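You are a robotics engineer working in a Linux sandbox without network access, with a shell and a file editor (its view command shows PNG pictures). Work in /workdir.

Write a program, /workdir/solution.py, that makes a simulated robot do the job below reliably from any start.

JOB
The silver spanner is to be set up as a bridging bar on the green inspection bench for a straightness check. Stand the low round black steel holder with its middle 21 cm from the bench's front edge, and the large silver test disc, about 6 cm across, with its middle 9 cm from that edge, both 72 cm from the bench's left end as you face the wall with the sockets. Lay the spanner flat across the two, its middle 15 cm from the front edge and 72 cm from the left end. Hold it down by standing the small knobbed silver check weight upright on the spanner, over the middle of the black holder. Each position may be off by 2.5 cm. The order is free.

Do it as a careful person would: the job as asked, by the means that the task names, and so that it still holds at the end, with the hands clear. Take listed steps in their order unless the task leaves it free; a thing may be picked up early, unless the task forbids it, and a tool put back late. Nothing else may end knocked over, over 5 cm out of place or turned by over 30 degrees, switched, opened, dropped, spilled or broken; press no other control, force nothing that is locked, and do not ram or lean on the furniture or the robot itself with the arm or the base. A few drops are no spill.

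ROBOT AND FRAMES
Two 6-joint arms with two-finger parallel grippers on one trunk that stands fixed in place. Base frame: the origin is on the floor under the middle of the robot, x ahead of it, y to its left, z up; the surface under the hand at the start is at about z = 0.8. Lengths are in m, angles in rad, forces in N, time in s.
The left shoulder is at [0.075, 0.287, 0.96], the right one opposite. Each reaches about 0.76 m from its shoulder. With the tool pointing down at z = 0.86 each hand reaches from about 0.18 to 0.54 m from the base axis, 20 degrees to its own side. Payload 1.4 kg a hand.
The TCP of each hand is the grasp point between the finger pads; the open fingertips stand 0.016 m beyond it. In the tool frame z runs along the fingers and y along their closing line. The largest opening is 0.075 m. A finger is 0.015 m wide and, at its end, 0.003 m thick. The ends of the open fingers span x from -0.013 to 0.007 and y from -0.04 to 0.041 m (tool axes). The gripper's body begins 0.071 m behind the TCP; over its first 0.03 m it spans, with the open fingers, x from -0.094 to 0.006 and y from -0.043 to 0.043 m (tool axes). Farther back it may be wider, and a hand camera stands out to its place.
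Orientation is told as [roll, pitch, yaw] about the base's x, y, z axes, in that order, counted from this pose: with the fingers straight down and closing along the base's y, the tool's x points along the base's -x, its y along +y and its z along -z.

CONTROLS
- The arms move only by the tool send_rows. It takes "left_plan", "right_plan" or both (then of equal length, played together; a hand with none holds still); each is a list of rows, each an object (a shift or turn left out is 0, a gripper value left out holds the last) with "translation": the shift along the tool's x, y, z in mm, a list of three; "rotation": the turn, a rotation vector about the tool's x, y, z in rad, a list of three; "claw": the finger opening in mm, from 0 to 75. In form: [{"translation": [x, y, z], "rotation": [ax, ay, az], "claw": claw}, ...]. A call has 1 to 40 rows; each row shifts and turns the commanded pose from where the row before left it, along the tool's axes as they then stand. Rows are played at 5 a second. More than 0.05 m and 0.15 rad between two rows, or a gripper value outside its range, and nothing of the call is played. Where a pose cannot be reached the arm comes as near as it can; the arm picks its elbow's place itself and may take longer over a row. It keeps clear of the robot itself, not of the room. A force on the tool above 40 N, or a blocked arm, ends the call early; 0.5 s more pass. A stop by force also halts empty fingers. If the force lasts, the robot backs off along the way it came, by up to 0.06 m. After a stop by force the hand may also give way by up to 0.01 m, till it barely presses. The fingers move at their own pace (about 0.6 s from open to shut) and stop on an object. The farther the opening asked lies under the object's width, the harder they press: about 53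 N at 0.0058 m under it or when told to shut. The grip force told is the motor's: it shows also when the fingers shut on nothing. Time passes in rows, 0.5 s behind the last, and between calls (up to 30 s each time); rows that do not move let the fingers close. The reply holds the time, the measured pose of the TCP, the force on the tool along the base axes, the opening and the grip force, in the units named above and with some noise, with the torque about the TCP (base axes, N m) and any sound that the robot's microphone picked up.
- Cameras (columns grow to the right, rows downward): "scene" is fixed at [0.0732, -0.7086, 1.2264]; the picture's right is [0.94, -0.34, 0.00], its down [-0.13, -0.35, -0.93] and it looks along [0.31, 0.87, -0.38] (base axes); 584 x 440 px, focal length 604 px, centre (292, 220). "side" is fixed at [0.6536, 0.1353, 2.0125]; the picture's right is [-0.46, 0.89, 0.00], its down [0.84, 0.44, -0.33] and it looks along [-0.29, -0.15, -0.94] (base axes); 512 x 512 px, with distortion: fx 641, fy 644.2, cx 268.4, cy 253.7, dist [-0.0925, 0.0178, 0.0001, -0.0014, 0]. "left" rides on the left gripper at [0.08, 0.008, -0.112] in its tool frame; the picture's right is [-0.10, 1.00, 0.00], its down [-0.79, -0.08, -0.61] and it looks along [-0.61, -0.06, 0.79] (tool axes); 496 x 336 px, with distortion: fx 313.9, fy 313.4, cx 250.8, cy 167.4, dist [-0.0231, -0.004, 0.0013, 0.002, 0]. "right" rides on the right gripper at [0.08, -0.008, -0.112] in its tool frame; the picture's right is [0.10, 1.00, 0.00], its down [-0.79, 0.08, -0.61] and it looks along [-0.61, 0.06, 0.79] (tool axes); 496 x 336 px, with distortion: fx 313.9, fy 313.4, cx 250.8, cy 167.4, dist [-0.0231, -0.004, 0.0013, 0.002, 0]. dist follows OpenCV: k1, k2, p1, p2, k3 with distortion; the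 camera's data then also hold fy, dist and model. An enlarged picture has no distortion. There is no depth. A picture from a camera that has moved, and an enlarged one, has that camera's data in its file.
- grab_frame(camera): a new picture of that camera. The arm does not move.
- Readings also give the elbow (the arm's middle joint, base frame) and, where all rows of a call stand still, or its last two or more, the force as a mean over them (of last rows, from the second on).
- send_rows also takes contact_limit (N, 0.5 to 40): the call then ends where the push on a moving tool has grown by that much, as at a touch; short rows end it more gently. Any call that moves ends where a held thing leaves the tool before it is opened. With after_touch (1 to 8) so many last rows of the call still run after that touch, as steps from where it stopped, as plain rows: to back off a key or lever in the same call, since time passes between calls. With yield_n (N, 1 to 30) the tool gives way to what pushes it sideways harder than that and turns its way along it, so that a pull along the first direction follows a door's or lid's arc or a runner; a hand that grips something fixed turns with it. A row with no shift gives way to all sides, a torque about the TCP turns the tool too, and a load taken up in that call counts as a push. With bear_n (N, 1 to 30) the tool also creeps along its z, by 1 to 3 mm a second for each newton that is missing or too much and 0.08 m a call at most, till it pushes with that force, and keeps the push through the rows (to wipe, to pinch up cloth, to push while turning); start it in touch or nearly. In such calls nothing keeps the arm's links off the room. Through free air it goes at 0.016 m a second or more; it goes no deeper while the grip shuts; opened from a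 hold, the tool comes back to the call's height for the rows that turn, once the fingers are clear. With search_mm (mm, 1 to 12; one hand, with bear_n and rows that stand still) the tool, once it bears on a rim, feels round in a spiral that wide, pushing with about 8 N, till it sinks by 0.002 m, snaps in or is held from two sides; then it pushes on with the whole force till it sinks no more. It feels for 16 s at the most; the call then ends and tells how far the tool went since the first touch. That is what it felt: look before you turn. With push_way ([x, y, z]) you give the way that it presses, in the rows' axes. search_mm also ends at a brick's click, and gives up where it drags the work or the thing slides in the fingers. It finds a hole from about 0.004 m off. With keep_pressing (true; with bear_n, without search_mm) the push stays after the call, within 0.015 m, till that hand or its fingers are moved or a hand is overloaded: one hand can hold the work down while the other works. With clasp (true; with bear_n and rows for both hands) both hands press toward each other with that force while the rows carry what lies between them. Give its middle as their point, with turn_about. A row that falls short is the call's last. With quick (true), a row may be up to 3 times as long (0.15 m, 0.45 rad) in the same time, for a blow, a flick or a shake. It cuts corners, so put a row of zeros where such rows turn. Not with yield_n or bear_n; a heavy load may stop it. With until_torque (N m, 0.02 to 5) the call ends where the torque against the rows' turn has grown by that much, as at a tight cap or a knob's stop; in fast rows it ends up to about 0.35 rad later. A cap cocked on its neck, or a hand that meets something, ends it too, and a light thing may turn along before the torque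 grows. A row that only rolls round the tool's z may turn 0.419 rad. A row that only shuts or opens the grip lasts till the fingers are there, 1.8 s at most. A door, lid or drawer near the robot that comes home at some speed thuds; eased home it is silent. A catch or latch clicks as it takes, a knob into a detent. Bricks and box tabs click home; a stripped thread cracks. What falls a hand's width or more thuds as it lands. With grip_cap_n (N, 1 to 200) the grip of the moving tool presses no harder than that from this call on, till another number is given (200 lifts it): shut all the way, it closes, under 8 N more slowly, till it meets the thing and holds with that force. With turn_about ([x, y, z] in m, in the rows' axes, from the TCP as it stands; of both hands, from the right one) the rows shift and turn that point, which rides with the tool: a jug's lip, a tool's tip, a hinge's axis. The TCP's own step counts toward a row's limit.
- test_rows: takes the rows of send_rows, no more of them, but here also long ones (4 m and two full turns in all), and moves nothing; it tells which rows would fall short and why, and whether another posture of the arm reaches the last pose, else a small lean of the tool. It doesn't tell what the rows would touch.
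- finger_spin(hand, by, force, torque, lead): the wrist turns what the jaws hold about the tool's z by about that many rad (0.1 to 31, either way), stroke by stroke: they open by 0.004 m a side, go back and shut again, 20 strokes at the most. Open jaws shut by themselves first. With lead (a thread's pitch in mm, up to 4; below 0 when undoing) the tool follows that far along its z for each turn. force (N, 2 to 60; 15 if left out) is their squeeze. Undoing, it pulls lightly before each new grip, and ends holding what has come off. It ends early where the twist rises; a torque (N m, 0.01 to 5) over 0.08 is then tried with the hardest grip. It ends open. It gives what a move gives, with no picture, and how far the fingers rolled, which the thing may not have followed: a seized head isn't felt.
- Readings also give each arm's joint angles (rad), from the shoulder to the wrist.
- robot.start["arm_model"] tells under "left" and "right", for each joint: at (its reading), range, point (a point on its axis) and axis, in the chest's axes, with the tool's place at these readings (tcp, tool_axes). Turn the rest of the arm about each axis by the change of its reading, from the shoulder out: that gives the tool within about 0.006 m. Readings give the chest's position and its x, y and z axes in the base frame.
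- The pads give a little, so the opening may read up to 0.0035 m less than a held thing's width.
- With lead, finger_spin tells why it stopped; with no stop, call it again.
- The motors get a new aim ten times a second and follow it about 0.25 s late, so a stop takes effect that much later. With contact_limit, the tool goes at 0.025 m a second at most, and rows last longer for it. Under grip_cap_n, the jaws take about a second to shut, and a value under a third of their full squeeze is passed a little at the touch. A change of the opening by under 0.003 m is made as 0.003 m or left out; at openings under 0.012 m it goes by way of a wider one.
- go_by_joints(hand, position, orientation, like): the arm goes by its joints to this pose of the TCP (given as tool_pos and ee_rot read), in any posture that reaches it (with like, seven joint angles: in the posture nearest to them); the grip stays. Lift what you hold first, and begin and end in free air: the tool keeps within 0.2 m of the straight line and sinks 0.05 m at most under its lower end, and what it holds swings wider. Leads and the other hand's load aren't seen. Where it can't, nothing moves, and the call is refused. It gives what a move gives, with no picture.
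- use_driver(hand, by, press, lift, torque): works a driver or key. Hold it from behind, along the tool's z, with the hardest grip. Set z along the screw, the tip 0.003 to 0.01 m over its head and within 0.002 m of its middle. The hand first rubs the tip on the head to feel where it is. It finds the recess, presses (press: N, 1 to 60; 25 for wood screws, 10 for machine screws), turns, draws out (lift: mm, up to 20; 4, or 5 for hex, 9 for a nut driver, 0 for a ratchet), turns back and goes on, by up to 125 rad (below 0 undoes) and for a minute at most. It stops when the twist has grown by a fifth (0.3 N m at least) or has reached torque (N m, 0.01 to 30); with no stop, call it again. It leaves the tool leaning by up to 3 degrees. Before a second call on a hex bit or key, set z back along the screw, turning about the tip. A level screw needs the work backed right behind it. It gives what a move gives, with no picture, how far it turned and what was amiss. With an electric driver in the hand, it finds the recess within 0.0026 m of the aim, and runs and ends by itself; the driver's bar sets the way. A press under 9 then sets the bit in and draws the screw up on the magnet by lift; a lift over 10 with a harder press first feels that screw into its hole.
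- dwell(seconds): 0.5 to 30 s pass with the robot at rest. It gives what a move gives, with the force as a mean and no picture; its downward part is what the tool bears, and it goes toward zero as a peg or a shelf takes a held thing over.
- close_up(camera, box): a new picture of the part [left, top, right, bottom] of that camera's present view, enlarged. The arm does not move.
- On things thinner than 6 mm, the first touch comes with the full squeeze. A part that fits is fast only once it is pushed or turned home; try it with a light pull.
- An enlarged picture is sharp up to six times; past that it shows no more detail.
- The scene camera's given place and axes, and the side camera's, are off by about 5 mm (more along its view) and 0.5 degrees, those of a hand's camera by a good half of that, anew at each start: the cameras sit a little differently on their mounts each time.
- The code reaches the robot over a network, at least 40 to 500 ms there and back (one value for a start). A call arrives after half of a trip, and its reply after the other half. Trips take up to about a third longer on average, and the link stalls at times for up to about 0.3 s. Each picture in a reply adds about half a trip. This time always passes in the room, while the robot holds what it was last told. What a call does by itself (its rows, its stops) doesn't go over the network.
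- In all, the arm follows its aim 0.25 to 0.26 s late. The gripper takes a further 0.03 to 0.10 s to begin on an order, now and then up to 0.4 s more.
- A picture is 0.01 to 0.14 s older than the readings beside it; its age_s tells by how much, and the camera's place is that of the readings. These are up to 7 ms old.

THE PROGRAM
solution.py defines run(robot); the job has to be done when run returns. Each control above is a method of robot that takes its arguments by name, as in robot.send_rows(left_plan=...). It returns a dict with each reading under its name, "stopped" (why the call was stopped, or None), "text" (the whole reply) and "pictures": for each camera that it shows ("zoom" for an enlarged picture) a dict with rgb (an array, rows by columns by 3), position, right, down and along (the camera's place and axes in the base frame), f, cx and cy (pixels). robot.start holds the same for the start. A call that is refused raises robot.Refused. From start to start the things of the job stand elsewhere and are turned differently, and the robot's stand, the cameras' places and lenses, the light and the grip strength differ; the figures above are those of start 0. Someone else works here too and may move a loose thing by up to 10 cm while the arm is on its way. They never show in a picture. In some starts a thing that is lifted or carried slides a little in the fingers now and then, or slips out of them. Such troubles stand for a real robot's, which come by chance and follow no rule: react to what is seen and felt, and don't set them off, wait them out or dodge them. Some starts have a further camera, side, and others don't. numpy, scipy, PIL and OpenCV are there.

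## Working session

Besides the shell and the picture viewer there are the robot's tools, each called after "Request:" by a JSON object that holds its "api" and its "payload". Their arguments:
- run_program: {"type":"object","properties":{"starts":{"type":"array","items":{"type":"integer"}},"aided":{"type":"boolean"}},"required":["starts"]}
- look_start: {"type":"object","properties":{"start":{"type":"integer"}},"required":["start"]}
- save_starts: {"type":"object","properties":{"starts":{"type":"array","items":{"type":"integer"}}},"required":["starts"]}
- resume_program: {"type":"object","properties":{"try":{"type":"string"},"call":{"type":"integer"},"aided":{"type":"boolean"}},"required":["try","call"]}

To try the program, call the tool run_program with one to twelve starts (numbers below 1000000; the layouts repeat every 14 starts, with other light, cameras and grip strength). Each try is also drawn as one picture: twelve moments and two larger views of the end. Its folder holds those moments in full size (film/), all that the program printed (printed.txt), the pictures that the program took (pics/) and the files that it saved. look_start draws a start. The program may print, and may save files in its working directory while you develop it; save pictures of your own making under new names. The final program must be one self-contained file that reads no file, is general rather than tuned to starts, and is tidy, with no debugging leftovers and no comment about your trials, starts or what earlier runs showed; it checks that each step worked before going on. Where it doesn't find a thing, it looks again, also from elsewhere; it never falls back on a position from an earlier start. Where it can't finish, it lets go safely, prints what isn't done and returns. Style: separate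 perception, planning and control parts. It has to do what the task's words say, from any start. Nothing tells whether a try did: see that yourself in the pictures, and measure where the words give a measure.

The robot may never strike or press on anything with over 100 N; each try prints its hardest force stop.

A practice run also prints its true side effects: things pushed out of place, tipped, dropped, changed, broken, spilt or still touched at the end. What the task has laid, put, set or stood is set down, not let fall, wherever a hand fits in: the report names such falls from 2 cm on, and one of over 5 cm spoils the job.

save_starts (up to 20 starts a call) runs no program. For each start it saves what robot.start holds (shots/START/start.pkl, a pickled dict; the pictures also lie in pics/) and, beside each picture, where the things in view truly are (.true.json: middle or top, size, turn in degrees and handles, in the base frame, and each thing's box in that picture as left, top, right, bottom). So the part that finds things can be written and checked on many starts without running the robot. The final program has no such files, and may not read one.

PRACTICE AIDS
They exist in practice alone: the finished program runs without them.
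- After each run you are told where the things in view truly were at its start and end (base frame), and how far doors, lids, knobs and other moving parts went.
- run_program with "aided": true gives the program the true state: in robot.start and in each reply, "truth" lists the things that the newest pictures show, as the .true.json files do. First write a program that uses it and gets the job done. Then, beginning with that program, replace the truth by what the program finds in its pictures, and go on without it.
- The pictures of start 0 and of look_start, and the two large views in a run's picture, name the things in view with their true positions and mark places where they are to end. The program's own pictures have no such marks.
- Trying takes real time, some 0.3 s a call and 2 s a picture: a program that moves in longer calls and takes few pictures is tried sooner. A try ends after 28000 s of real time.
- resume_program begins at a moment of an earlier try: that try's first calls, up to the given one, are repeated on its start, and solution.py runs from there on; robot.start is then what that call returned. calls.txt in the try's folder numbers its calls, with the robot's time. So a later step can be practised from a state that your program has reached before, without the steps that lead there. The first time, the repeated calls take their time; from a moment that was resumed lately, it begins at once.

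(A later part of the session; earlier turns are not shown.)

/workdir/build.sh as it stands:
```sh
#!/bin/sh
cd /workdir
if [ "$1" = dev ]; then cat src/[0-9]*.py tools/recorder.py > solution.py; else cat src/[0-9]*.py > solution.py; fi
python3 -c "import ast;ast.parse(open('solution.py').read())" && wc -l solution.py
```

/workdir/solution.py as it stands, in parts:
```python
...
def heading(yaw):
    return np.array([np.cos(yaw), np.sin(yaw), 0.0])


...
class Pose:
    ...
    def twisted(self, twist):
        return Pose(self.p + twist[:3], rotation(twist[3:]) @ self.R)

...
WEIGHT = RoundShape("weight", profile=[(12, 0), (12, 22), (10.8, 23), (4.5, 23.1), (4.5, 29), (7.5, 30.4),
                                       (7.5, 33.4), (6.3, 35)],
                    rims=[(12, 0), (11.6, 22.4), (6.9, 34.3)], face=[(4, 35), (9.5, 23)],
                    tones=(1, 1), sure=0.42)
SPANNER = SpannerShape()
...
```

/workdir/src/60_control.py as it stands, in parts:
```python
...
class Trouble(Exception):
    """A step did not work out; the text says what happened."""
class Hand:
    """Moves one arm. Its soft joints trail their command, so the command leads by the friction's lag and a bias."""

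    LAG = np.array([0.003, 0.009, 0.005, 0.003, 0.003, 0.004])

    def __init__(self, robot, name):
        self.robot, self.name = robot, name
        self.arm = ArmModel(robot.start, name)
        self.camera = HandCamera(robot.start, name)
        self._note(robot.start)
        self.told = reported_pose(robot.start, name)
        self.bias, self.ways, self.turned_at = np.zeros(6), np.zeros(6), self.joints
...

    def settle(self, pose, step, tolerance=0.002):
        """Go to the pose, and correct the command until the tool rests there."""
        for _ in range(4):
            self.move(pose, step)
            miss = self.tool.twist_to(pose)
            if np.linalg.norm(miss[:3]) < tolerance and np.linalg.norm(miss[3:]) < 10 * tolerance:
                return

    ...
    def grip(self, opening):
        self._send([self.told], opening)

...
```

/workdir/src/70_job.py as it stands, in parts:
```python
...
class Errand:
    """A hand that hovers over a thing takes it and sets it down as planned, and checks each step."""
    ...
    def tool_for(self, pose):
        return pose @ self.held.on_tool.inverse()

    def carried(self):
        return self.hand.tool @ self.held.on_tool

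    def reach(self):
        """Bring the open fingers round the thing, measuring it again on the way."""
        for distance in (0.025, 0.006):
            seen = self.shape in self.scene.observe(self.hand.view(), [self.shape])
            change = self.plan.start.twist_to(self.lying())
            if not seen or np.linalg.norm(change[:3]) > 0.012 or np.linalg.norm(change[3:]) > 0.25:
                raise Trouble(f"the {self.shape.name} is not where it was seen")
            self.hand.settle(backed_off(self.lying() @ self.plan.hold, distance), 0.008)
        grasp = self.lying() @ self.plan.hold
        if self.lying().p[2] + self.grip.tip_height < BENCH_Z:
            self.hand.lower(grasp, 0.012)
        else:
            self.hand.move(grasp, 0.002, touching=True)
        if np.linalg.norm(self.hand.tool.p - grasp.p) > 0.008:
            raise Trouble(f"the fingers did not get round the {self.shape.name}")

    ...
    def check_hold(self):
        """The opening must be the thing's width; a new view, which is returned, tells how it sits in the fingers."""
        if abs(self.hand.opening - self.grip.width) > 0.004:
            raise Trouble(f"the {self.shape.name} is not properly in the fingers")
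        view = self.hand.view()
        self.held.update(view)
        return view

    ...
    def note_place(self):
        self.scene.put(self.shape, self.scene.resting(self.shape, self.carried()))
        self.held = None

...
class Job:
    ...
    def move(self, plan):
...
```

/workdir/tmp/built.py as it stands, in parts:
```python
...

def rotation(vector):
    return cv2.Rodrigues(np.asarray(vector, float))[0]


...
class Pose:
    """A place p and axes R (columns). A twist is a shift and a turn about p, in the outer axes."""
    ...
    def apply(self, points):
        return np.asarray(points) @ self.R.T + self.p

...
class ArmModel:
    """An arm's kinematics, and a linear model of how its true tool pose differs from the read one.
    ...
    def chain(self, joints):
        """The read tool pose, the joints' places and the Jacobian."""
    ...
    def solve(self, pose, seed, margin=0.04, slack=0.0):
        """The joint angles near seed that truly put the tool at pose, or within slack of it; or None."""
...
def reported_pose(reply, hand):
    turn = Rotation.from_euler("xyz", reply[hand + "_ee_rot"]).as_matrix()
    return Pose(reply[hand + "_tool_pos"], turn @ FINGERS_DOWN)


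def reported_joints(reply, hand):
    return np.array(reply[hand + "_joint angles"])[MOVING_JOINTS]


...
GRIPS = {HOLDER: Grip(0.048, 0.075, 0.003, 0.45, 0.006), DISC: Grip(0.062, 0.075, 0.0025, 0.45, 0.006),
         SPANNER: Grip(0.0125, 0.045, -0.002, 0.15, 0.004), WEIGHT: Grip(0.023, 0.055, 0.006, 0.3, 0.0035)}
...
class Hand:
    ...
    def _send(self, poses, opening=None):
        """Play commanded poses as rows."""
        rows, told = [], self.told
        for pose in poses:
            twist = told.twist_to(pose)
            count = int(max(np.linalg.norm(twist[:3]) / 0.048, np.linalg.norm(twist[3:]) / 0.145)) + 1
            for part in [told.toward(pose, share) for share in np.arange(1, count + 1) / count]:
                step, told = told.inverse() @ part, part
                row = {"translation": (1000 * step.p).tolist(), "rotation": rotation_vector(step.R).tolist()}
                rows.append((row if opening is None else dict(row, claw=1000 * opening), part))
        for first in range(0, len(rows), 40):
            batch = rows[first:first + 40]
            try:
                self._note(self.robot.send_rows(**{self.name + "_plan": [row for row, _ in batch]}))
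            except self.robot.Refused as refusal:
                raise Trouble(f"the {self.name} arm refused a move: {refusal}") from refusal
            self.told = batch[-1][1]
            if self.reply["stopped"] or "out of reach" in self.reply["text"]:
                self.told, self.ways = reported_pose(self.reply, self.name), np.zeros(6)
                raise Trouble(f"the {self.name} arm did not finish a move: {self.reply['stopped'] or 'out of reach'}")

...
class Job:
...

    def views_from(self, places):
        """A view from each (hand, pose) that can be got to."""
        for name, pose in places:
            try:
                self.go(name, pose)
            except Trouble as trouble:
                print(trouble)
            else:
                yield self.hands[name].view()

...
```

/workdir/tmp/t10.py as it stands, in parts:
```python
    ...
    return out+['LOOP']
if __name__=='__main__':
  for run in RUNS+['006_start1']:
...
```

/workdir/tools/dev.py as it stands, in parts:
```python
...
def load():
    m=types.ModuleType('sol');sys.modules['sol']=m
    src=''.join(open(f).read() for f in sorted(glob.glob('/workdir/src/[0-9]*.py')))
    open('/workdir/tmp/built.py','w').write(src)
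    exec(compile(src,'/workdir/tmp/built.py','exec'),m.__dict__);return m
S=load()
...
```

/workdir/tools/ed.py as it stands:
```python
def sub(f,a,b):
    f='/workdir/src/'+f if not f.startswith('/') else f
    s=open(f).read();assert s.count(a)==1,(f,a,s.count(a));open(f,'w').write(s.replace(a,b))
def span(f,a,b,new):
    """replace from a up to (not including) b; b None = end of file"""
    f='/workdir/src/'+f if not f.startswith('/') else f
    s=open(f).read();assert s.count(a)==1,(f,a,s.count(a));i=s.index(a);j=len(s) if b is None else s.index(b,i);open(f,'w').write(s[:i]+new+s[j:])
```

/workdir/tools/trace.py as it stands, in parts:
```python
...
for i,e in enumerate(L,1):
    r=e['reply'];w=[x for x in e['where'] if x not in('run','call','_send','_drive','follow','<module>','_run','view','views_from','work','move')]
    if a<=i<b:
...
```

```bash
cd /workdir && cat > tmp/t20.py <<'E'
import sys;sys.path.insert(0,'/workdir/tools')
from dev import *
np.set_printoptions(precision=3,suppress=True,linewidth=200)
run=sys.argv[1];a,b=int(sys.argv[2]),int(sys.argv[3])
d=pickle.load(open('runs/'+run+'/calls.pkl','rb'));L=d['log']
print(np.array(d['start']['arm_model']['right']['range']).T)
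for i in range(a,b):
    e=L[i-1];r=e['reply']
    if e['call']!='send_rows': continue
    h='left' if 'left_plan' in e['kw'] else 'right'
    print(i,h[0],np.array(r[h+'_joint angles'])[[0,1,3,4,5,6]],np.array(r[h+'_tool_pos']),np.array(r[h+'_ee_rot']),np.array(r[h+'_ft_force']),r['t'], [k for k in e['before'].keys()] if i==a else '')
E
python3 tmp/t20.py 013_start12 69 92; cat tools/recorder.py
```

```text
[[-2.583 -1.536  0.     0.035 -1.536  0.035 -2.059]
 [ 3.019  2.059  0.     3.054  1.536  3.107  2.059]]
69 r [0.368 0.97  0.845 0.852 1.681 0.201] [ 0.587 -0.106  0.875] [-0.003 -0.487  0.143] [-3.7 -2.4  1.2] 91.8 ['tools', 'cams', 'poses', 'missing', 'corner']
71 r [0.363 1.037 0.86  0.77  1.686 0.209] [ 0.597 -0.107  0.84 ] [-0.005 -0.489  0.126] [0.6 0.4 1.9] 93.7 
73 r [0.36  1.091 0.817 0.761 1.684 0.206] [ 0.603 -0.106  0.824] [-0.007 -0.485  0.127] [-12.8  -4.9   0.1] 95.3 
74 r [0.358 1.086 0.853 0.733 1.677 0.201] [ 0.601 -0.107  0.818] [-0.003 -0.482  0.131] [12.6  6.  -0.2] 96.0 
75 r [0.356 1.082 0.857 0.733 1.677 0.202] [ 0.601 -0.108  0.818] [-0.004 -0.48   0.129] [ 6.7  2.9 -1.7] 96.9 
76 r [0.356 1.077 0.838 0.75  1.691 0.208] [ 0.603 -0.109  0.826] [-0.01  -0.491  0.124] [-7.7 -3.8 -1.8] 97.8 
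77 r [0.358 1.077 0.85  0.721 1.684 0.208] [ 0.606 -0.106  0.825] [ 0.002 -0.508  0.122] [-1.4 -0.8  1.3] 99.4 
78 r [0.358 1.077 0.85  0.721 1.684 0.208] [ 0.606 -0.106  0.825] [ 0.002 -0.508  0.122] [-0.5 -0.4  0.3] 100.1 
79 r [0.37  0.946 0.873 0.813 1.684 0.213] [ 0.591 -0.104  0.882] [ 0.007 -0.522  0.126] [ 4.6  0.9 -0.1] 102.0 
80 r [0.354 0.979 0.616 1.449 1.569 0.115] [ 0.495 -0.133  0.917] [ 0.014 -0.096  0.239] [-5.1 -0.9 -3.3] 103.3 
82 r [0.367 0.984 0.791 0.883 1.676 0.208] [ 0.591 -0.105  0.883] [ 0.007 -0.494  0.129] [-2.7 -1.7  1.3] 105.5 
84 r [0.367 1.028 0.876 0.761 1.688 0.204] [ 0.595 -0.106  0.84 ] [-0.009 -0.49   0.136] [-6.8 -2.2  0.5] 107.7 
86 r [0.363 1.082 0.843 0.74  1.684 0.202] [ 0.602 -0.105  0.822] [-0.009 -0.489  0.134] [1.3 0.7 0.3] 109.3 
87 r [0.36  1.087 0.859 0.717 1.676 0.197] [ 0.602 -0.106  0.815] [-0.002 -0.488  0.136] [0.5 0.9 1.4] 110.7 
88 r [0.358 1.087 0.859 0.716 1.676 0.195] [ 0.603 -0.107  0.815] [-0.002 -0.488  0.136] [ 0.9 -0.1  1.3] 112.2 
90 r [0.356 1.091 0.812 0.819 1.672 0.195] [ 0.592 -0.111  0.822] [-0.012 -0.433  0.142] [ 5.3  2.  -3.4] 113.8 
91 r [0.361 1.096 0.744 0.827 1.681 0.204] [ 0.605 -0.104  0.84 ] [-0.002 -0.487  0.131] [10.2  3.1 -2.9] 115.0 


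# dev only: record every call and the program's beliefs
import pickle, sys as _sys
_notes = []
_P = lambda p: p and (p.p.copy(), p.R.copy())
def _state(scene):
    return dict(poses={k.name: _P(p) for k, p in scene.poses.items()}, missing=[k.name for k in scene.missing], corner=_P(scene.corner))
class _Rec:
    def __init__(s, robot):
        s.robot, s.start, s.Refused, s.log = robot, robot.start, robot.Refused, []
    def __getattr__(s, name):
        def call(**kw):
            reply = getattr(s.robot, name)(**kw)
            f, where, belief = _sys._getframe(1), [], {}
            while f:
                where.append(f.f_code.co_name); me = f.f_locals.get('self')
                if isinstance(me, Job):
                    belief['tools'] = {n: _P(h.tool) for n, h in me.hands.items()}
                    belief['cams'] = {n: (_P(h.camera.mount), h.camera.grey) for n, h in me.hands.items()}
                    if me.scene: belief.update(_state(me.scene))
                if isinstance(me, Errand):
                    belief['errand'] = (me.shape.name, me.hand.name, me.held and _P(me.held.on_tool))
                f = f.f_back
            s.log.append(dict(call=name, kw=kw, reply=dict(reply), where=where[::-1][-9:], before=belief, notes=_notes[:]))
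            del _notes[:]
            return reply
        return call
_rating = Scene._rating
def _noting(self, shape, evidence, pose, *a, **k):
    r = _rating(self, shape, evidence, pose, *a, **k)
    if _sys._getframe(1).f_code.co_name == 'follow': _notes.append(('f', shape.name, pose.p, float(r[0]), float(r[1])))
    return r
Scene._rating = _noting
_erating = Evidence.rating
def _enoting(self, shape, pose, *a, **k):
    r = _erating(self, shape, pose, *a, **k)
    if _sys._getframe(2).f_code.co_name == 'update': _notes.append(('h', shape.name, pose.p, float(r[0]), float(r[1])))
    return r
Evidence.rating = _enoting
_place = BenchMap.place
def _placing(self, view, *a):
    r = _place(self, view, *a); _notes.append(('p', r, view.residue)); return r
BenchMap.place = _placing
_run = run
def run(robot):
    rec = _Rec(robot)
    try:
        _run(rec)
    finally:
        pickle.dump(dict(start=dict(robot.start), log=rec.log), open('calls.pkl', 'wb'))
```

```bash
cd /workdir && cat > tmp/t21.py <<'E'
import sys;sys.path.insert(0,'/workdir/tools')
from dev import *
np.set_printoptions(precision=0,suppress=True,linewidth=200,floatmode='fixed')
def cmds(run):
    d=pickle.load(open('runs/'+run+'/calls.pkl','rb'));L=d['log'];st=d['start']
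    arms={h:S.ArmModel(st,h) for h in S.HANDS};told={h:S.reported_pose(st,h) for h in S.HANDS};out=[]
    prev={h:(S.reported_joints(st,h),)*2 for h in S.HANDS}
    for i,e in enumerate(L,1):
        r=e['reply']
        if e['call']!='send_rows': continue
        h='left' if 'left_plan' in e['kw'] else 'right'
        for row in e['kw'][h+'_plan']: told[h]=told[h]@S.Pose(np.array(row['translation'])/1000,S.rotation(row['rotation']))
        q=S.reported_joints(r,h);c=arms[h].solve(told[h],q,margin=-.1,slack=.01)
        q=arms[h].solve(S.reported_pose(r,h),q,margin=-.1,slack=.01)
        w=[x for x in e['where'] if x not in('run','call','_send','_drive','follow','<module>','_run','view','views_from','work','move')]
        out.append((i,h,'/'.join(w[-2:]),c,q,prev[h],r[h+'_ft_force'],len(e['kw'][h+'_plan'])));prev[h]=(c,q)
    return out
if __name__=='__main__':
  for i,h,w,c,q,(c0,q0),F,n in cmds(sys.argv[1]):
    if int(sys.argv[2])<=i<int(sys.argv[3]): print(i,h[0],w,n,'dc',(c-c0)*1000,'dq',(q-q0)*1000,'c-q',(c-q)*1000,'F',np.array(F))
E
python3 tmp/t21.py 013_start12 69 112
```

```text
69 r travel/travel 15 dc [ 882.  818. -825. -584.   94.  754.] dq [ 877.  792. -807. -583.   89.  738.] c-q [  3.  15. -10.  -4.   8.   8.] F [-4. -2.  1.]
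71 r reach/settle 5 dc [-12.  72.  13. -72.   4.   5.] dq [ -6.  65.  19. -85.   8.  10.] c-q [ -4.  22. -16.   9.   4.   3.] F [1. 0. 2.]
73 r reach/settle 3 dc [ -4.  44. -26. -27.  -9. -14.] dq [ -3.  58. -53.  -2.  -1.  -3.] c-q [ -5.   8.  10. -16.  -4.  -7.] F [-13.  -5.   0.]
74 r reach/settle 1 dc [ -1. -32.  47. -25.  -3.  -3.] dq [ -2.  -7.  40. -31.  -7.  -5.] c-q [ -4. -18.  17. -10.   1.  -4.] F [13.  6. -0.]
75 r reach/settle 1 dc [ 1. -8. -1. 11. 11. 11.] dq [-1. -3.  4.  2.  1.  1.] c-q [ -2. -23.  12.  -0.  10.   6.] F [ 7.  3. -2.]
76 r reach/settle 1 dc [  2.  -4. -17.   5.   4.   2.] dq [  0.  -9. -13.  12.  10.   3.] c-q [  0. -19.   8.  -8.   3.   4.] F [-8. -4. -2.]
77 r reach 5 dc [  1.  36.   2. -24. -13.  -2.] dq [  2.   1.  10. -29.  -6.   1.] c-q [-0. 17.  1. -2. -3.  0.] F [-1. -1.  1.]
78 r let_go/grip 1 dc [0. 0. 0. 0. 0. 0.] dq [0. 0. 0. 0. 0. 0.] c-q [-0. 17.  1. -2. -3.  0.] F [-0. -0.  0.]
79 r let_go 6 dc [  14. -157.    7.  117.   10.   11.] dq [  12. -130.   21.   94.    2.    6.] c-q [  2. -10. -13.  21.   5.   5.] F [ 5.  1. -0.]
80 r travel/travel 4 dc [ -18.   59. -279.  635. -127. -107.] dq [ -16.   37. -262.  638. -117.  -98.] c-q [ -0.  12. -31.  17.  -5.  -3.] F [-5. -1. -3.]
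82 r travel/travel 4 dc [  15.   -2.  225. -596.  120.  100.] dq [  11.    2.  178. -567.  108.   94.] c-q [  4.   8.  16. -12.   8.   2.] F [-3. -2.  1.]
84 r reach/settle 6 dc [  -1.   54.   63. -107.    6.  -12.] dq [   1.   44.   84. -121.   12.   -5.] c-q [ 2. 18. -5.  3.  1. -5.] F [-7. -2.  0.]
86 r reach/settle 3 dc [-11.  51. -31. -30. -12.  -3.] dq [ -4.  55. -30. -24.  -1.  -1.] c-q [-6. 14. -7. -4. -9. -7.] F [1. 1. 0.]
87 r reach 4 dc [ -3.  10.  14. -16.  -5.  -3.] dq [ -4.   6.  13. -20. -10.  -6.] c-q [-4. 19. -5. -1. -4. -4.] F [0. 1. 1.]
88 r take/grip 1 dc [ 0.  0. -0.  0.  0. -0.] dq [-1. -0.  2. -2. -0. -1.] c-q [-3. 19. -7.  1. -4. -3.] F [ 1. -0.  1.]
90 r carry/settle 4 dc [ -1. -33. -79.  89.   6.  -1.] dq [ -2.   2. -46.  99.  -4.  -2.] c-q [ -2. -16. -40.  -9.   6.  -2.] F [ 5.  2. -3.]
91 r carry/settle 3 dc [ 10. -13. -32. -17.   9.  13.] dq [  5.   8. -75.  13.   8.   9.] c-q [  3. -37.   2. -38.   8.   2.] F [10.  3. -3.]
93 r carry 4 dc [ 102. -344.  647. -294.    6.    6.] dq [ 101. -341.  653. -297.    3.    3.] c-q [  4. -39.  -4. -35.  11.   5.] F [ 6.  3. -4.]
94 r carry 4 dc [ 108. -152.  238. -100.   10.   17.] dq [ 109. -146.  230.  -89.   10.   17.] c-q [  3. -46.   4. -46.  10.   5.] F [ 3.  1. -4.]
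95 r carry 4 dc [ 76. -52.  82. -39.  -9. -11.] dq [ 74. -56.  94. -51.  -5.  -2.] c-q [  5. -42.  -8. -34.   6.  -4.] F [ 4.  3. -3.]
96 r carry 4 dc [ 61.  22. -22.  15.  -9. -19.] dq [ 61.  -1. -10.  10.  -5. -18.] c-q [  4. -19. -20. -29.   2.  -5.] F [-4. -4. -4.]
98 r set_down/settle 4 dc [ -1.  37.  27. -56.  -7.  11.] dq [  1.  26.  17. -49.  -9.  -0.] c-q [  1.  -8. -10. -36.   3.   7.] F [ 0.  0. -1.]
99 r set_down/settle 2 dc [-9. 11.  0. -1.  1.  4.] dq [-4. 11.  2. -2. -0.  3.] c-q [ -3.  -8. -12. -34.   5.   7.] F [-1.  0. -2.]
101 r set_down/lower 4 dc [  2.  18.  12. -31.   2.   1.] dq [ -0.  17.   8. -28.  -0.   1.] c-q [ -2.  -7.  -8. -37.   7.   8.] F [0. 1. 0.]
102 r set_down/lower 1 dc [  0.   6.   4. -10.   0.   0.] dq [ 0.  2. -3. -3.  2.  2.] c-q [ -2.  -3.  -2. -44.   5.   6.] F [ 0.  1. -0.]
103 r set_down/lower 1 dc [-0.  5.  3. -8.  0. -0.] dq [-0. -1.  3. -8. -1. -1.] c-q [ -2.   2.  -1. -45.   6.   7.] F [-1.  0.  0.]
104 r let_go/grip 1 dc [ 0. -0.  0. -0. -0. -0.] dq [ 3.  0. -2.  4.  2.  1.] c-q [ -5.   2.   1. -49.   5.   6.] F [-0. -1. -1.]
105 r let_go 6 dc [  17. -174.  -45.  190.   11.    9.] dq [  10. -156.  -37.  134.   13.    9.] c-q [  2. -16.  -8.   7.   3.   7.] F [ 1. -1. -2.]
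106 r travel/travel 5 dc [ -28.  250. -551.  896. -163.   26.] dq [ -25.  219. -545.  898. -158.   23.] c-q [ -1.  15. -14.   5.  -2.  11.] F [-6. -4. -2.]
108 r travel/travel 13 dc [-1193.  -505.   506.    80.    67.  -784.] dq [-1194.  -476.   480.    79.    59.  -766.] c-q [ -0. -14.  12.   6.   6.  -7.] F [ 4. -2.  1.]
109 l travel/travel 13 dc [1082.  416. -174. -478.  100. 1063.] dq [1078.  392. -166. -464.   92. 1057.] c-q [  2.   8.   4. -15.   4.   4.] F [-6.  2. -1.]
111 l reach/settle 5 dc [ -16.   63.   63. -123.    6.  -11.] dq [  -8.   55.   64. -133.    6.    1.] c-q [-5. 16.  2. -5.  4. -8.] F [-0. -1.  3.]
```

```bash
cd /workdir && cat > tmp/t22.py <<'E'
import sys;sys.path.insert(0,'/workdir/tools');sys.path.insert(0,'/workdir/tmp')
from dev import *
import os
D=[]
for run in sorted(glob.glob('/workdir/runs/01[1-3]_*')):
    d=pickle.load(open(run+'/calls.pkl','rb'));L=d['log'];st=d['start']
    arms={h:S.ArmModel(st,h) for h in S.HANDS};told={h:S.reported_pose(st,h) for h in S.HANDS};pq={h:S.reported_joints(st,h) for h in S.HANDS}
    for i,e in enumerate(L,1):
        r=e['reply']
        if e['call']!='send_rows': continue
        h='left' if 'left_plan' in e['kw'] else 'right';cs=[];q=S.reported_joints(r,h);P=[told[h]]
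        for row in e['kw'][h+'_plan']: told[h]=told[h]@S.Pose(np.array(row['translation'])/1000,S.rotation(row['rotation']));P.append(told[h])
        q=arms[h].solve(S.reported_pose(r,h),q,margin=-.1,slack=.01)
        cs=[arms[h].solve(p,q,margin=-.1,slack=.01) for p in P[-3:]]
        if any(c is None for c in cs) or q is None: continue
        held=bool(e['before'].get('errand') and e['before']['errand'][2] is not None)
        tool,pts,J=arms[h].chain(q)
        D.append(dict(run=run.split('/')[-1],i=i,h=h,c=cs[-1],q=q,dq=q-pq[h],dc=cs[-1]-cs[0],held=held,J=J,pts=pts,p=tool.p,F=np.r_[r[h+'_ft_force'],r[h+'_ft_torque']],n=len(P)-1,where=e['where'],shape=held and e['before']['errand'][0]));pq[h]=q
pickle.dump(D,open('tmp/fr.pkl','wb'));print(len(D))
E
python3 tmp/t22.py; cat > tmp/t23.py <<'E'
import pickle,numpy as np
np.set_printoptions(precision=1,suppress=True,linewidth=200,floatmode='fixed')
D=pickle.load(open('tmp/fr.pkl','rb'))
for run in sorted({d['run'] for d in D}):
  for h in('left','right'):
    out=[]
    for j in range(6):
        X=[];y=[]
        for d in D:
            if d['run']==run and d['h']==h and not d['held'] and abs(d['dq'][j])>.01 and d['dq'][j]*d['dc'][j]>0 and abs(d['dc'][j])>.01:
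                s=np.sign(d['dq'][j]);X.append([1,s]);y.append((d['c'][j]-d['q'][j])*1000)
        X=np.array(X);y=np.array(y);b=np.linalg.lstsq(X,y,rcond=None)[0];out.append('%5.1f±%4.1f(%3.1f)'%(b[0],b[1],np.std(y-X@b)))
    print(run[4:].ljust(8),h[0],*out)
E
python3 tmp/t23.py
```

```text
1418
start0   l   0.7± 2.5(2.2)   0.1±12.8(5.3)  -3.7± 5.1(8.3)   2.1± 5.2(4.9)   0.3± 6.3(1.7)   1.9± 4.8(2.6)
start0   r  -0.6± 3.9(2.9)  -1.4±11.3(4.3)  -2.3± 7.0(6.8)   2.1± 6.0(5.6)  -0.6± 6.0(2.9)  -0.7± 6.2(2.9)
start2   l  -0.6± 2.5(1.8)   0.3±11.1(4.9) -12.1± 9.5(16.6)   8.8± 5.9(10.5)  -0.5± 7.1(2.9)   0.1± 4.5(2.3)
start2   r  -1.0± 0.6(6.6)   2.5± 9.9(29.4)  16.2± 7.8(17.3) -22.0± 0.9(25.4)   5.9± 9.5(11.9)   0.2± 5.1(6.3)
start5   l   2.9± 5.8(3.4)   1.0±11.7(5.7)  -3.7±10.1(6.4)   2.1± 2.2(3.5)  -0.7± 4.3(2.2)   0.3± 4.4(3.9)
start5   r  -0.6± 3.7(3.0)  -1.3±12.6(4.8)   6.0± 8.1(6.8)  -6.1± 4.8(5.7)  -0.3± 6.5(2.6)  -0.3± 6.1(4.2)
start6   l   0.2± 3.1(4.6)  -1.5±11.1(4.5)  -0.2± 5.2(9.0)   0.6± 6.0(5.5)  -0.2± 5.1(2.5)  -2.0± 4.7(3.2)
start6   r  -0.3± 2.4(2.3)  -1.3± 9.2(5.4)   3.3± 2.0(10.2)  -0.3± 8.5(8.9)   1.4± 9.5(2.9)   2.2± 5.6(3.4)
start3   l   1.1± 3.2(2.7)   0.9± 9.4(3.7)  -4.5± 8.6(4.6)   0.3± 5.6(2.8)   0.8± 5.7(2.1)   0.2± 5.1(2.4)
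start3   r  -1.7± 2.8(2.6)  -0.6±11.2(4.8)  -2.1± 4.8(8.3)  -0.9± 6.9(7.1)  -0.6± 5.5(2.2)  -0.4± 5.8(3.2)
start4   l  -0.1± 2.0(1.6)   2.1±11.7(2.8)  -2.6± 7.3(3.8)   0.1± 4.8(3.9)   0.0± 4.6(1.6)   1.0± 5.6(2.8)
start4   r  -1.5± 3.1(1.9)  -3.3±10.9(3.4)   0.0± 5.9(7.4)  -0.1± 2.3(5.4)  -0.5± 7.0(2.5)  -0.6± 5.2(3.1)
start7   l  -2.1± 2.5(4.9)   1.2±11.0(6.9)  -3.6±11.1(10.8)   1.4± 5.6(5.6)  -0.9± 3.2(2.1)   0.3± 4.2(5.5)
start7   r  -0.6± 2.8(4.0)   1.6± 7.0(4.4)  -0.8± 5.0(11.1)  -0.5± 4.3(7.2)  -0.5± 4.1(2.9)  -2.3± 5.1(3.5)
start8   l  -3.0±-0.1(3.1)   1.7±10.2(4.5)  -5.4± 5.5(6.1)   3.3± 8.1(2.9)  -1.4± 5.8(2.1)  -3.3± 5.1(3.5)
start8   r  -1.3± 4.2(4.6)  -2.2±10.1(6.5)  -0.7± 4.4(9.7)   0.3± 5.7(5.1)   1.0± 7.0(1.9)   0.6± 7.3(4.3)
start9   l  -0.0± 1.9(3.4)  -0.1±10.8(6.9)  -6.2± 7.8(8.9)   1.7± 4.5(6.3)   0.3± 5.1(2.5)  -0.5± 4.1(4.7)
start9   r   1.2± 0.6(4.3) -17.9±13.4(18.3)  18.0± 2.2(18.0) -12.1± 3.1(11.1)  -1.6± 2.9(4.2)  -7.5± 3.2(8.3)
start10  l   0.9± 3.7(2.4)  -1.2±10.8(6.9)  -3.1± 8.1(10.3)   0.6± 6.3(7.4)  -0.3± 4.9(1.6)  -0.7± 6.8(2.7)
start10  r   0.7± 1.9(2.9)  -1.3± 8.4(5.8)   0.1± 3.5(11.1)  -2.3± 8.2(6.2)   0.3± 5.4(1.7)   0.5± 5.6(3.8)
start11  l   2.0± 1.2(3.5)   0.8±12.0(4.4)  -3.1± 7.8(7.7)  -0.3± 4.0(6.6)   1.4± 5.9(2.7)   0.3± 5.0(3.3)
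start11  r  -0.5± 3.1(3.0)  -0.9±11.5(5.2)  -2.4± 3.3(8.1)   0.3± 4.3(6.2)  -0.9± 5.8(1.8)   0.5± 5.3(3.4)
start12  l  -0.1± 1.0(3.7)  -0.6±12.9(5.8)  -0.2± 5.0(9.7)  -1.8± 3.9(6.1)   0.8± 5.0(2.5)   0.7± 4.9(4.3)
start12  r  -1.5± 3.1(3.3)  -1.6±10.9(5.6)   2.4± 5.5(8.8)   0.6± 7.2(6.0)   1.7± 5.0(1.6)  -0.7± 6.8(3.0)
start13  l  -1.3± 3.9(3.3)   0.1± 9.6(4.4)  -2.5± 9.9(7.7)  -2.7± 9.2(8.0)  -2.6± 4.6(2.6)  -1.8± 5.6(4.8)
start13  r  -0.6± 2.5(2.6)   0.0±13.8(3.8)  -5.3±10.1(7.2)   1.4± 4.6(5.6)   0.6± 6.4(2.6)  -0.5± 5.9(3.4)
```

```bash
cd /workdir && cat > tmp/t24.py <<'E'
import pickle,numpy as np
np.set_printoptions(precision=1,suppress=True,linewidth=200,floatmode='fixed')
D=pickle.load(open('tmp/fr.pkl','rb'))
D=[d for d in D if not(d['h']=='right' and d['run'][4:] in('start2','start9'))]
for held in(False,True):
 for j in range(6):
  for lo,hi in((0,.3),(.3,.38),(.38,.46),(.46,.52),(.52,.7)):
    v={1:[],-1:[]}
    for d in D:
        r=np.linalg.norm((d['p']-d['pts'][0])[:2])
        if d['held']==held and lo<=r<hi and abs(d['dq'][j])>.005 and d['dq'][j]*d['dc'][j]>0 and abs(d['dc'][j])>.005 and 'lower' not in d['where']: v[int(np.sign(d['dq'][j]))].append((d['c'][j]-d['q'][j])*1000)
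    print('%s j%d r%.2f'%('H' if held else ' ',j,lo),*['%+d: %5.1f±%4.1f n%-3d'%(s,np.mean(v[s] or [0]),np.std(v[s] or [0]),len(v[s])) for s in(1,-1)],'lag %.1f'%((np.mean(v[1] or [0])-np.mean(v[-1] or [0]))/2))
  if held and j==3: break
E
python3 tmp/t24.py
```

```text
  j0 r0.00 +1:   3.1± 4.7 n36  -1:  -3.8± 3.6 n102 lag 3.4
  j0 r0.30 +1:   2.3± 3.2 n39  -1:  -2.1± 3.8 n51  lag 2.2
  j0 r0.38 +1:   2.0± 2.4 n52  -1:  -2.6± 3.1 n37  lag 2.3
  j0 r0.46 +1:   1.5± 2.9 n9   -1:  -2.3± 1.7 n6   lag 1.9
  j0 r0.52 +1:   3.8± 2.1 n15  -1:  -3.8± 1.9 n18  lag 3.8
  j1 r0.00 +1:   8.2± 5.0 n55  -1:  -9.6± 5.2 n101 lag 8.9
  j1 r0.30 +1:   9.8± 4.4 n98  -1: -11.3± 4.8 n22  lag 10.5
  j1 r0.38 +1:  10.8± 4.9 n66  -1: -12.3± 4.4 n53  lag 11.6
  j1 r0.46 +1:  12.2± 4.6 n31  -1: -15.8± 6.0 n23  lag 14.0
  j1 r0.52 +1:  11.4± 6.0 n92  -1: -14.5± 4.8 n18  lag 13.0
  j2 r0.00 +1:   4.9± 6.9 n116 -1: -10.4± 7.2 n39  lag 7.6
  j2 r0.30 +1:   6.3± 6.1 n40  -1: -10.5± 8.0 n76  lag 8.4
  j2 r0.38 +1:   1.6±12.5 n48  -1:  -8.5± 8.3 n51  lag 5.1
  j2 r0.46 +1:   4.2± 6.5 n16  -1:  -9.0±11.9 n35  lag 6.6
  j2 r0.52 +1:   3.9± 9.4 n31  -1:  -2.2±11.4 n74  lag 3.0
  j3 r0.00 +1:   5.6± 4.7 n95  -1:  -4.3± 5.3 n55  lag 4.9
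  j3 r0.30 +1:   5.2± 5.9 n45  -1:  -3.7± 6.4 n72  lag 4.5
  j3 r0.38 +1:   5.4± 8.3 n59  -1:  -3.4± 6.1 n56  lag 4.4
  j3 r0.46 +1:   6.3± 8.7 n35  -1:  -6.5± 5.8 n26  lag 6.4
  j3 r0.52 +1:   5.2± 7.1 n29  -1:  -7.5± 8.0 n85  lag 6.3
  j4 r0.00 +1:   4.8± 3.0 n50  -1:  -5.6± 2.7 n79  lag 5.2
  j4 r0.30 +1:   2.8± 2.7 n20  -1:  -5.9± 2.1 n52  lag 4.3
  j4 r0.38 +1:   5.7± 3.0 n46  -1:  -5.1± 3.2 n52  lag 5.4
  j4 r0.46 +1:   3.9± 2.5 n7   -1:  -4.4± 2.7 n8   lag 4.2
  j4 r0.52 +1:   6.4± 3.5 n22  -1:  -5.5± 3.4 n10  lag 6.0
  j5 r0.00 +1:   4.7± 4.3 n35  -1:  -5.8± 4.2 n124 lag 5.2
  j5 r0.30 +1:   5.6± 3.6 n56  -1:  -5.4± 4.6 n42  lag 5.5
  j5 r0.38 +1:   5.8± 2.6 n51  -1:  -5.1± 3.5 n51  lag 5.5
  j5 r0.46 +1:   3.7± 3.2 n15  -1:  -4.2± 2.1 n7   lag 3.9
  j5 r0.52 +1:   5.5± 3.2 n20  -1:  -5.8± 2.8 n20  lag 5.6
H j0 r0.00 +1:   0.0± 0.0 n0   -1:  -1.9± 0.0 n1   lag 0.9
H j0 r0.30 +1:   3.0± 2.9 n19  -1:  -2.0± 3.0 n5   lag 2.5
H j0 r0.38 +1:   3.5± 2.6 n42  -1:  -2.8± 0.0 n1   lag 3.1
H j0 r0.46 +1:   3.2± 1.8 n39  -1:  -2.7± 2.1 n8   lag 2.9
H j0 r0.52 +1:   3.0± 1.8 n24  -1:  -1.8± 1.0 n3   lag 2.4
H j1 r0.00 +1:   5.2± 0.2 n2   -1: -13.2± 4.3 n4   lag 9.2
H j1 r0.30 +1:   1.7± 6.9 n19  -1: -21.9± 7.4 n21  lag 11.8
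H j1 r0.38 +1:   2.9± 7.5 n30  -1: -30.3± 7.1 n32  lag 16.6
H j1 r0.46 +1:   7.5± 6.7 n41  -1: -30.7±10.5 n34  lag 19.1
H j1 r0.52 +1:   2.2± 5.7 n21  -1: -35.1± 9.8 n41  lag 18.7
H j2 r0.00 +1:   0.0± 0.0 n0   -1: -14.1± 4.5 n6   lag 7.0
H j2 r0.30 +1:  -6.4± 8.0 n15  -1: -12.5± 5.5 n29  lag 3.1
H j2 r0.38 +1:  -6.1± 5.8 n29  -1: -15.8± 6.2 n33  lag 4.8
H j2 r0.46 +1:  -0.7± 9.6 n41  -1: -13.1±10.7 n46  lag 6.2
H j2 r0.52 +1:  -7.0± 8.8 n37  -1: -16.1±15.3 n52  lag 4.5
H j3 r0.00 +1:   6.6± 3.0 n5   -1:   0.0± 0.0 n0   lag 3.3
H j3 r0.30 +1:   4.2± 5.3 n25  -1: -30.1±12.5 n9   lag 17.2
H j3 r0.38 +1:   1.6±13.1 n28  -1: -38.9±15.7 n29  lag 20.2
H j3 r0.46 +1:   0.1± 8.8 n42  -1: -17.5±15.0 n43  lag 8.8
H j3 r0.52 +1:  -9.8±12.2 n35  -1: -26.1±15.4 n51  lag 8.2
```

```bash
cd /workdir && cat > tmp/t25.py <<'E'
import sys;sys.path.insert(0,'/workdir/tools')
from dev import *
for run in sorted(glob.glob('/workdir/runs/'+sys.argv[1])):
    d=pickle.load(open(run+'/calls.pkl','rb'));L=d['log'];out=[];g=[]
    for i,e in enumerate(L):
        if 'let_go' in e['where'] and 'grip' in e['where'] and 'set_down' in L[i-1]['where']:
            k,h,on=L[i-1]['before']['errand'];c=S.Pose(*e['before']['tools'][h])@S.Pose(*on)
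            n=0
            while 'lower' in L[i-1-n]['where']: n+=1
            # height when hovering
            hov=S.Pose(*L[i-n]['before']['tools'][h])@S.Pose(*on)
            out.append('%s%+.1f(%d,%+.0f)'%(k[0],(c.p[2]-e['before']['poses'][k][0][2])*1000,n,(hov.p[2]-e['before']['poses'][k][0][2])*1000))
        if 'take' in e['where'] and 'grip' in e['where']:
            k,h,_=e['before']['errand'];t=S.Pose(*e['before']['tools'][h]);tip=min(t.apply([x,0,.016])[2] for x in(-.006,.006))
            g.append('%s%+.1f'%(k[0],(tip-e['before']['poses'][k][0][2]-S.GRIPS[{s.name:s for s in S.SHAPES}[k]].tip_height)*1000))
    print(run.split('/')[-1][4:].ljust(8),*out,' | grasp',*g)
E
python3 tmp/t25.py '01[1-3]_*'
```

```text
start0   h-0.0(2,+8) d-0.9(3,+8) s-0.9(3,+9) w-0.1(2,+9)  | grasp h+0.8 d+0.5 s+2.3 w-0.4
start2   h-2.2(3,+7) w-0.8(3,+9) d+39.0(0,+39) s+0.4(2,+8) w-2.0(3,+8)  | grasp h-1.1 h-0.3 w-0.3 d-0.3 s+1.8 w+0.4
start5   h-0.2(2,+7) d-0.3(3,+6) s-0.2(2,+8) w+1.9(2,+7)  | grasp h+7.5 d-0.3 s+1.4 w-1.3
start6   h+1.4(2,+8) d-1.3(3,+9) s-1.4(3,+9) w+2.9(2,+10)  | grasp h+1.8 d+1.5 s+2.3 w+1.6
start3   h+1.5(2,+9) h-0.4(2,+7) d-0.6(3,+9) s+0.1(2,+11) w+2.4(2,+7)  | grasp h+3.6 h+2.9 d+1.9 s+2.4 w+0.1
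start4   h-0.1(2,+7) d-0.5(2,+8) s+0.5(2,+6) w-0.7(3,+9)  | grasp h+4.4 d+5.9 s+1.7 w-0.3
start7   h+0.1(2,+7) d+0.5(2,+8) s+0.0(2,+10) w-0.2(2,+8)  | grasp h+1.8 d+4.0 s+1.9 w-0.4
start8   h-1.6(3,+9) d-0.9(3,+9) s+1.0(2,+9) w-1.1(3,+8)  | grasp h-1.9 d-0.8 s+1.4 w+1.3
start9   h+0.6(2,+9) d-0.9(3,+8) s-0.2(2,+9) w+0.3(2,+8)  | grasp h+1.8 d+2.7 d+0.5 s+1.9 w-0.3
start10  h-1.4(3,+7) d+0.0(2,+7) s+0.1(2,+5) w-0.4(3,+8)  | grasp h-1.3 d-0.9 s+2.8 w+0.8
start11  h-0.3(2,+8) d+0.9(2,+8) s-0.3(2,+8) w-0.9(3,+7)  | grasp h-1.4 d-1.8 s+1.9 w+0.3
start12  h+0.4(2,+8) d-0.5(3,+7) s-0.2(2,+7) w+0.0(2,+8)  | grasp h+3.1 d-0.1 s+2.4 w+0.0
start13  h-2.2(3,+8) d-0.3(2,+7) s-0.4(2,+6) w-0.8(3,+6)  | grasp h+1.9 d-0.6 s+1.6 w-1.2
```

```bash
cd /workdir && PYTHONPATH=tools python3 - <<'E'
from ed import *
sub('src/60_control.py','LAG = np.array([0.003, 0.009, 0.005, 0.003, 0.003, 0.004])','LAG = np.array([0.003, 0.011, 0.005, 0.004, 0.004, 0.004])')
sub('src/60_control.py','''    def settle(self, pose, step, tolerance=0.002):
        """Go to the pose, and correct the command until the tool rests there."""
        for _ in range(4):''','''    def settle(self, pose, step, tolerance=0.002, tries=4):
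        """Go to the pose, and correct the command until the tool rests there."""
        for _ in range(tries):''')
sub('src/70_job.py','self.hand.move(grasp, 0.002, touching=True)','self.hand.settle(grasp, 0.002, tolerance=0.003, tries=2)')
E
cat > tools/mishap.py <<'E'


# dev only: the program's own hand lets a thing go badly once, to practise the recovery
_MISHAP = "@@"
_done = []
_carry = Errand.carry
def _bad_carry(self, start, end):
    rng = np.random.default_rng(int(1e7 * abs(self.hand.robot.start['left_tool_pos'][0]) + 1e4 * self.hand.reply['t']))
    kind = _MISHAP if len(_MISHAP) == 1 else _MISHAP[int(1e4 * abs(self.hand.robot.start['left_tool_pos'][1])) % len(_MISHAP)]
    if _done or self.shape is not {'A': WEIGHT, 'B': WEIGHT, 'C': SPANNER}[kind] or not self.plan.to_goal:
        return _carry(self, start, end)
    _done.append(1)
    if kind == 'A':
        _carry(self, start, Pose(start.p + rng.uniform(0.1, 0.55) * (end.p - start.p) * [1, 1, 0], start.R))
        now, a = self.carried(), rng.uniform(-np.pi, np.pi)
        for k in range(8):
            axis = heading(a + 0.8 * k)
            tool = self.tool_for(Pose(now.p, rotation(0.7 * axis) @ now.R))
            if self.hand.arm.solve(tool, self.hand.joints) is not None and tool.R[2, 2] < -0.6:
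                break
        self.hand.move(tool, 0.01)
    else:
        _carry(self, start, end)
        side = rng.choice([-1, 1])
        shift = [rng.uniform(-0.015, 0.005), side * rng.uniform(0.008, 0.02), 0.014]
        self.hand.settle(self.tool_for(end.twisted(np.r_[shift, 0, 0, rng.uniform(-0.4, 0.4) * (kind == 'C')])), 0.008)
    print('mishap', kind, 'at', self.carried().p.round(3), 'call', len(self.hand.robot.log))
    self.hand.grip(self.plan.opening)
    self.check_hold() if False else None
    self.note_place()
    raise Trouble('mishap')
Errand.carry = _bad_carry
E
cat > mishap.sh <<'E'
#!/bin/sh
cd /workdir && ./build.sh dev && sed "s/@@/$1/" tools/mishap.py >> solution.py
E
chmod +x mishap.sh && ./mishap.sh A
```

```text
1862 solution.pyTraceback (most recent call last):
  File "<stdin>", line 2, in <module>
  File "/workdir/tools/ed.py", line 3, in sub
    s=open(f).read();assert s.count(a)==1,(f,a,s.count(a));open(f,'w').write(s.replace(a,b))
      ~~~~^^^
FileNotFoundError: [Errno 2] No such file or directory: '/workdir/src/src/60_control.py'
```

Request:
{"api": "run_program", "payload": {"starts": [14,17,19], "aided": true}}

```text
start 14: the program ran to its end; ended at 250 s after 176 calls; force stops 0; side effects: none; picture: runs/014_start14/film.png
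truly, at the start (base frame, m): threaded bolt holder middle [0.573, -0.055, 0.809], turned -36.0 degrees; inspection bench front top [0.37, -0.05, 0.8], turned -90.0 degrees; hardness test block middle [0.496, -0.141, 0.807], turned -96.0 degrees; spanner middle [0.475, 0.092, 0.804], turned 0.0 degrees; check weight middle [0.369, -0.214, 0.818], turned 127.0 degrees; m-twenty-four gauged nut middle [0.63, -0.145, 0.855], turned -90.0 degrees; m-sixteen test stud middle [0.64, 0.113, 0.933], turned -90.0 degrees; sorting tray middle [0.62, -0.34, 0.815], turned -90.0 degrees; m-sixteen gauged nut middle [0.63, 0.005, 0.853], turned -90.0 degrees; m-sixteen test stud middle [0.64, 0.183, 0.933], turned -90.0 degrees; m-twenty gauged nut middle [0.63, -0.07, 0.854], turned -90.0 degrees; m-sixteen test stud middle [0.64, 0.253, 0.933], turned -90.0 degrees; stud rack middle [0.64, 0.183, 0.834], turned -90.0 degrees; bare steel zero plate middle [0.56, 0.338, 0.807], turned -83.0 degrees
truly, at the end (base frame, m): threaded bolt holder middle [0.449, -0.051, 0.809], turned -27.0 degrees; inspection bench front top [0.37, -0.05, 0.8], turned -90.0 degrees; hardness test block middle [0.321, -0.054, 0.807], turned -82.0 degrees; spanner middle [0.384, -0.052, 0.82], turned 2.0 degrees; check weight middle [0.449, -0.051, 0.841], turned 177.0 degrees; torque wrench head middle [0.3, -0.756, 0.807], turned to 0.0 degrees (shut 0.0, open 14.0); bare steel zero plate middle [0.56, 0.338, 0.807], turned -83.0 degrees; sample tray middle [0.6, 0.503, 0.812], turned -90.0 degrees; m-sixteen hex bolt middle [0.62, -0.53, 0.813], turned -170.0 degrees; sorting tray middle [0.62, -0.53, 0.815], turned -90.0 degrees; sorting tray middle [0.62, -0.34, 0.815], turned -90.0 degrees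; m-sixteen hex nut middle [0.628, 0.441, 0.81], turned -55.0 degrees; m-twelve hex bolt middle [0.585, -0.697, 0.808], turned 97.0 degrees; gauge block middle [0.64, 0.338, 0.81], turned -90.0 degrees; m-sixteen test stud middle [0.64, 0.253, 0.933], turned -90.0 degrees
truly, parts that move: torque wrench head turns from 0 (shut) to 14 (open) degrees: 0 at the start, 0 to 0 on the way, 0 at the end; coating thickness gauge zero button slides from 0 (shut) to 4 (open) mm: -0 at the start, -0 to -0 on the way, -0 at the end; torque checker power switch turns from 0 (shut) to 90 (open) degrees: 0 at the start, 0 to 0 on the way, 0 at the end; coating thickness gauge power switch turns from 0 (shut) to 90 (open) degrees: 0 at the start, 0 to 0 on the way, 0 at the end
the disc is not where it was seen; looking again
mishap A at [ 0.402 -0.142  0.825] call 147
mishap; looking again
The bridging bar is set up.

start 17: the program ran to its end; ended at 223 s after 195 calls; force stops 0; side effects: none; picture: runs/014_start17/film.png
truly, at the start (base frame, m): threaded bolt holder middle [0.596, -0.083, 0.809], turned -167.0 degrees; inspection bench front top [0.42, -0.05, 0.8], turned -90.0 degrees; hardness test block middle [0.593, -0.188, 0.807], turned -79.0 degrees; spanner middle [0.404, 0.188, 0.804], turned 0.0 degrees; check weight middle [0.34, -0.179, 0.818], turned 78.0 degrees; m-twenty-four gauged nut middle [0.68, -0.145, 0.855], turned -90.0 degrees; m-twenty gauged nut middle [0.68, -0.07, 0.854], turned -90.0 degrees; sorting tray middle [0.67, -0.34, 0.815], turned -90.0 degrees; m-sixteen gauged nut middle [0.68, 0.005, 0.853], turned -90.0 degrees
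truly, at the end (base frame, m): threaded bolt holder middle [0.498, -0.053, 0.809], turned -159.0 degrees; inspection bench front top [0.42, -0.05, 0.8], turned -90.0 degrees; hardness test block middle [0.374, -0.048, 0.807], turned -52.0 degrees; spanner middle [0.43, -0.051, 0.82], turned -2.0 degrees; check weight middle [0.496, -0.054, 0.841], turned 85.0 degrees; m-sixteen hex nut middle [0.664, 0.53, 0.81], turned -54.0 degrees; m-sixteen hex nut middle [0.664, 0.468, 0.81], turned -67.0 degrees; m-sixteen hex nut middle [0.664, 0.592, 0.81], turned -38.0 degrees; bare steel zero plate middle [0.652, 0.365, 0.807], turned -83.0 degrees; m-sixteen hex bolt middle [0.67, -0.53, 0.813], turned -170.0 degrees
truly, parts that move: torque wrench head turns from 0 (shut) to 14 (open) degrees: 0 at the start, 0 to 0 on the way, 0 at the end; coating thickness gauge zero button slides from 0 (shut) to 4 (open) mm: -0 at the start, -0 to -0 on the way, -0 at the end; coating thickness gauge power switch turns from 0 (shut) to 90 (open) degrees: 0 at the start, 0 to 0 on the way, 0 at the end; torque checker clear button slides from 0 (shut) to 4 (open) mm: -0 at the start, -0 to -0 on the way, -0 at the end; torque checker hexagon turns from 0 (shut) to 12 (open) degrees: 0 at the start, 0 to 0 on the way, 0 at the end; torque checker power switch turns from 0 (shut) to 90 (open) degrees: 0 at the start, 0 to 0 on the way, 0 at the end; demagnetiser power switch turns from 0 (shut) to 90 (open) degrees: 0 at the start, 0 to 0 on the way, 0 at the end
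the right arm did not finish a move: stopped in row 4 (right hand): the held thing left the tool; the commanded pose is now the measured one; looking again
mishap A at [ 0.37  -0.165  0.826] call 166
the right arm does not reach; looking again
The bridging bar is set up.

start 19: the program ran to its end; ended at 216 s after 194 calls; force stops 0; side effects: none; picture: runs/014_start19/film.png
truly, at the start (base frame, m): threaded bolt holder middle [0.625, -0.05, 0.809], turned -41.0 degrees; inspection bench front top [0.47, -0.1, 0.8], turned -90.0 degrees; hardness test block middle [0.663, -0.245, 0.807], turned -60.0 degrees; spanner middle [0.493, 0.022, 0.804], turned 0.0 degrees; check weight middle [0.409, -0.315, 0.818], turned -158.0 degrees
truly, at the end (base frame, m): threaded bolt holder middle [0.548, -0.104, 0.809], turned -41.0 degrees; inspection bench front top [0.47, -0.1, 0.8], turned -90.0 degrees; hardness test block middle [0.425, -0.1, 0.807], turned -26.0 degrees; spanner middle [0.484, -0.1, 0.82], turned -1.0 degrees; check weight middle [0.546, -0.103, 0.841], turned -148.0 degrees; m-sixteen hex nut middle [0.672, 0.52, 0.81], turned -38.0 degrees; m-sixteen hex nut middle [0.672, 0.458, 0.81], turned -54.0 degrees; m-sixteen hex nut middle [0.672, 0.396, 0.81], turned -67.0 degrees; sample tray middle [0.7, 0.458, 0.812], turned -90.0 degrees
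truly, parts that move: coating thickness gauge power switch turns from 0 (shut) to 90 (open) degrees: 0 at the start, 0 to 0 on the way, 0 at the end; coating thickness gauge zero button slides from 0 (shut) to 4 (open) mm: -0 at the start, -0 to -0 on the way, -0 at the end; torque checker power switch turns from 0 (shut) to 90 (open) degrees: 0 at the start, 0 to 0 on the way, 0 at the end; torque checker clear button slides from 0 (shut) to 4 (open) mm: -0 at the start, -0 to -0 on the way, -0 at the end; demagnetiser power switch turns from 0 (shut) to 90 (open) degrees: 0 at the start, 0 to 0 on the way, 0 at the end
the right arm did not finish a move: stopped in row 4 (right hand): the held thing left the tool; the commanded pose is now the measured one; looking again
mishap A at [ 0.488 -0.205  0.823] call 157
mishap; looking again
The bridging bar is set up.
```

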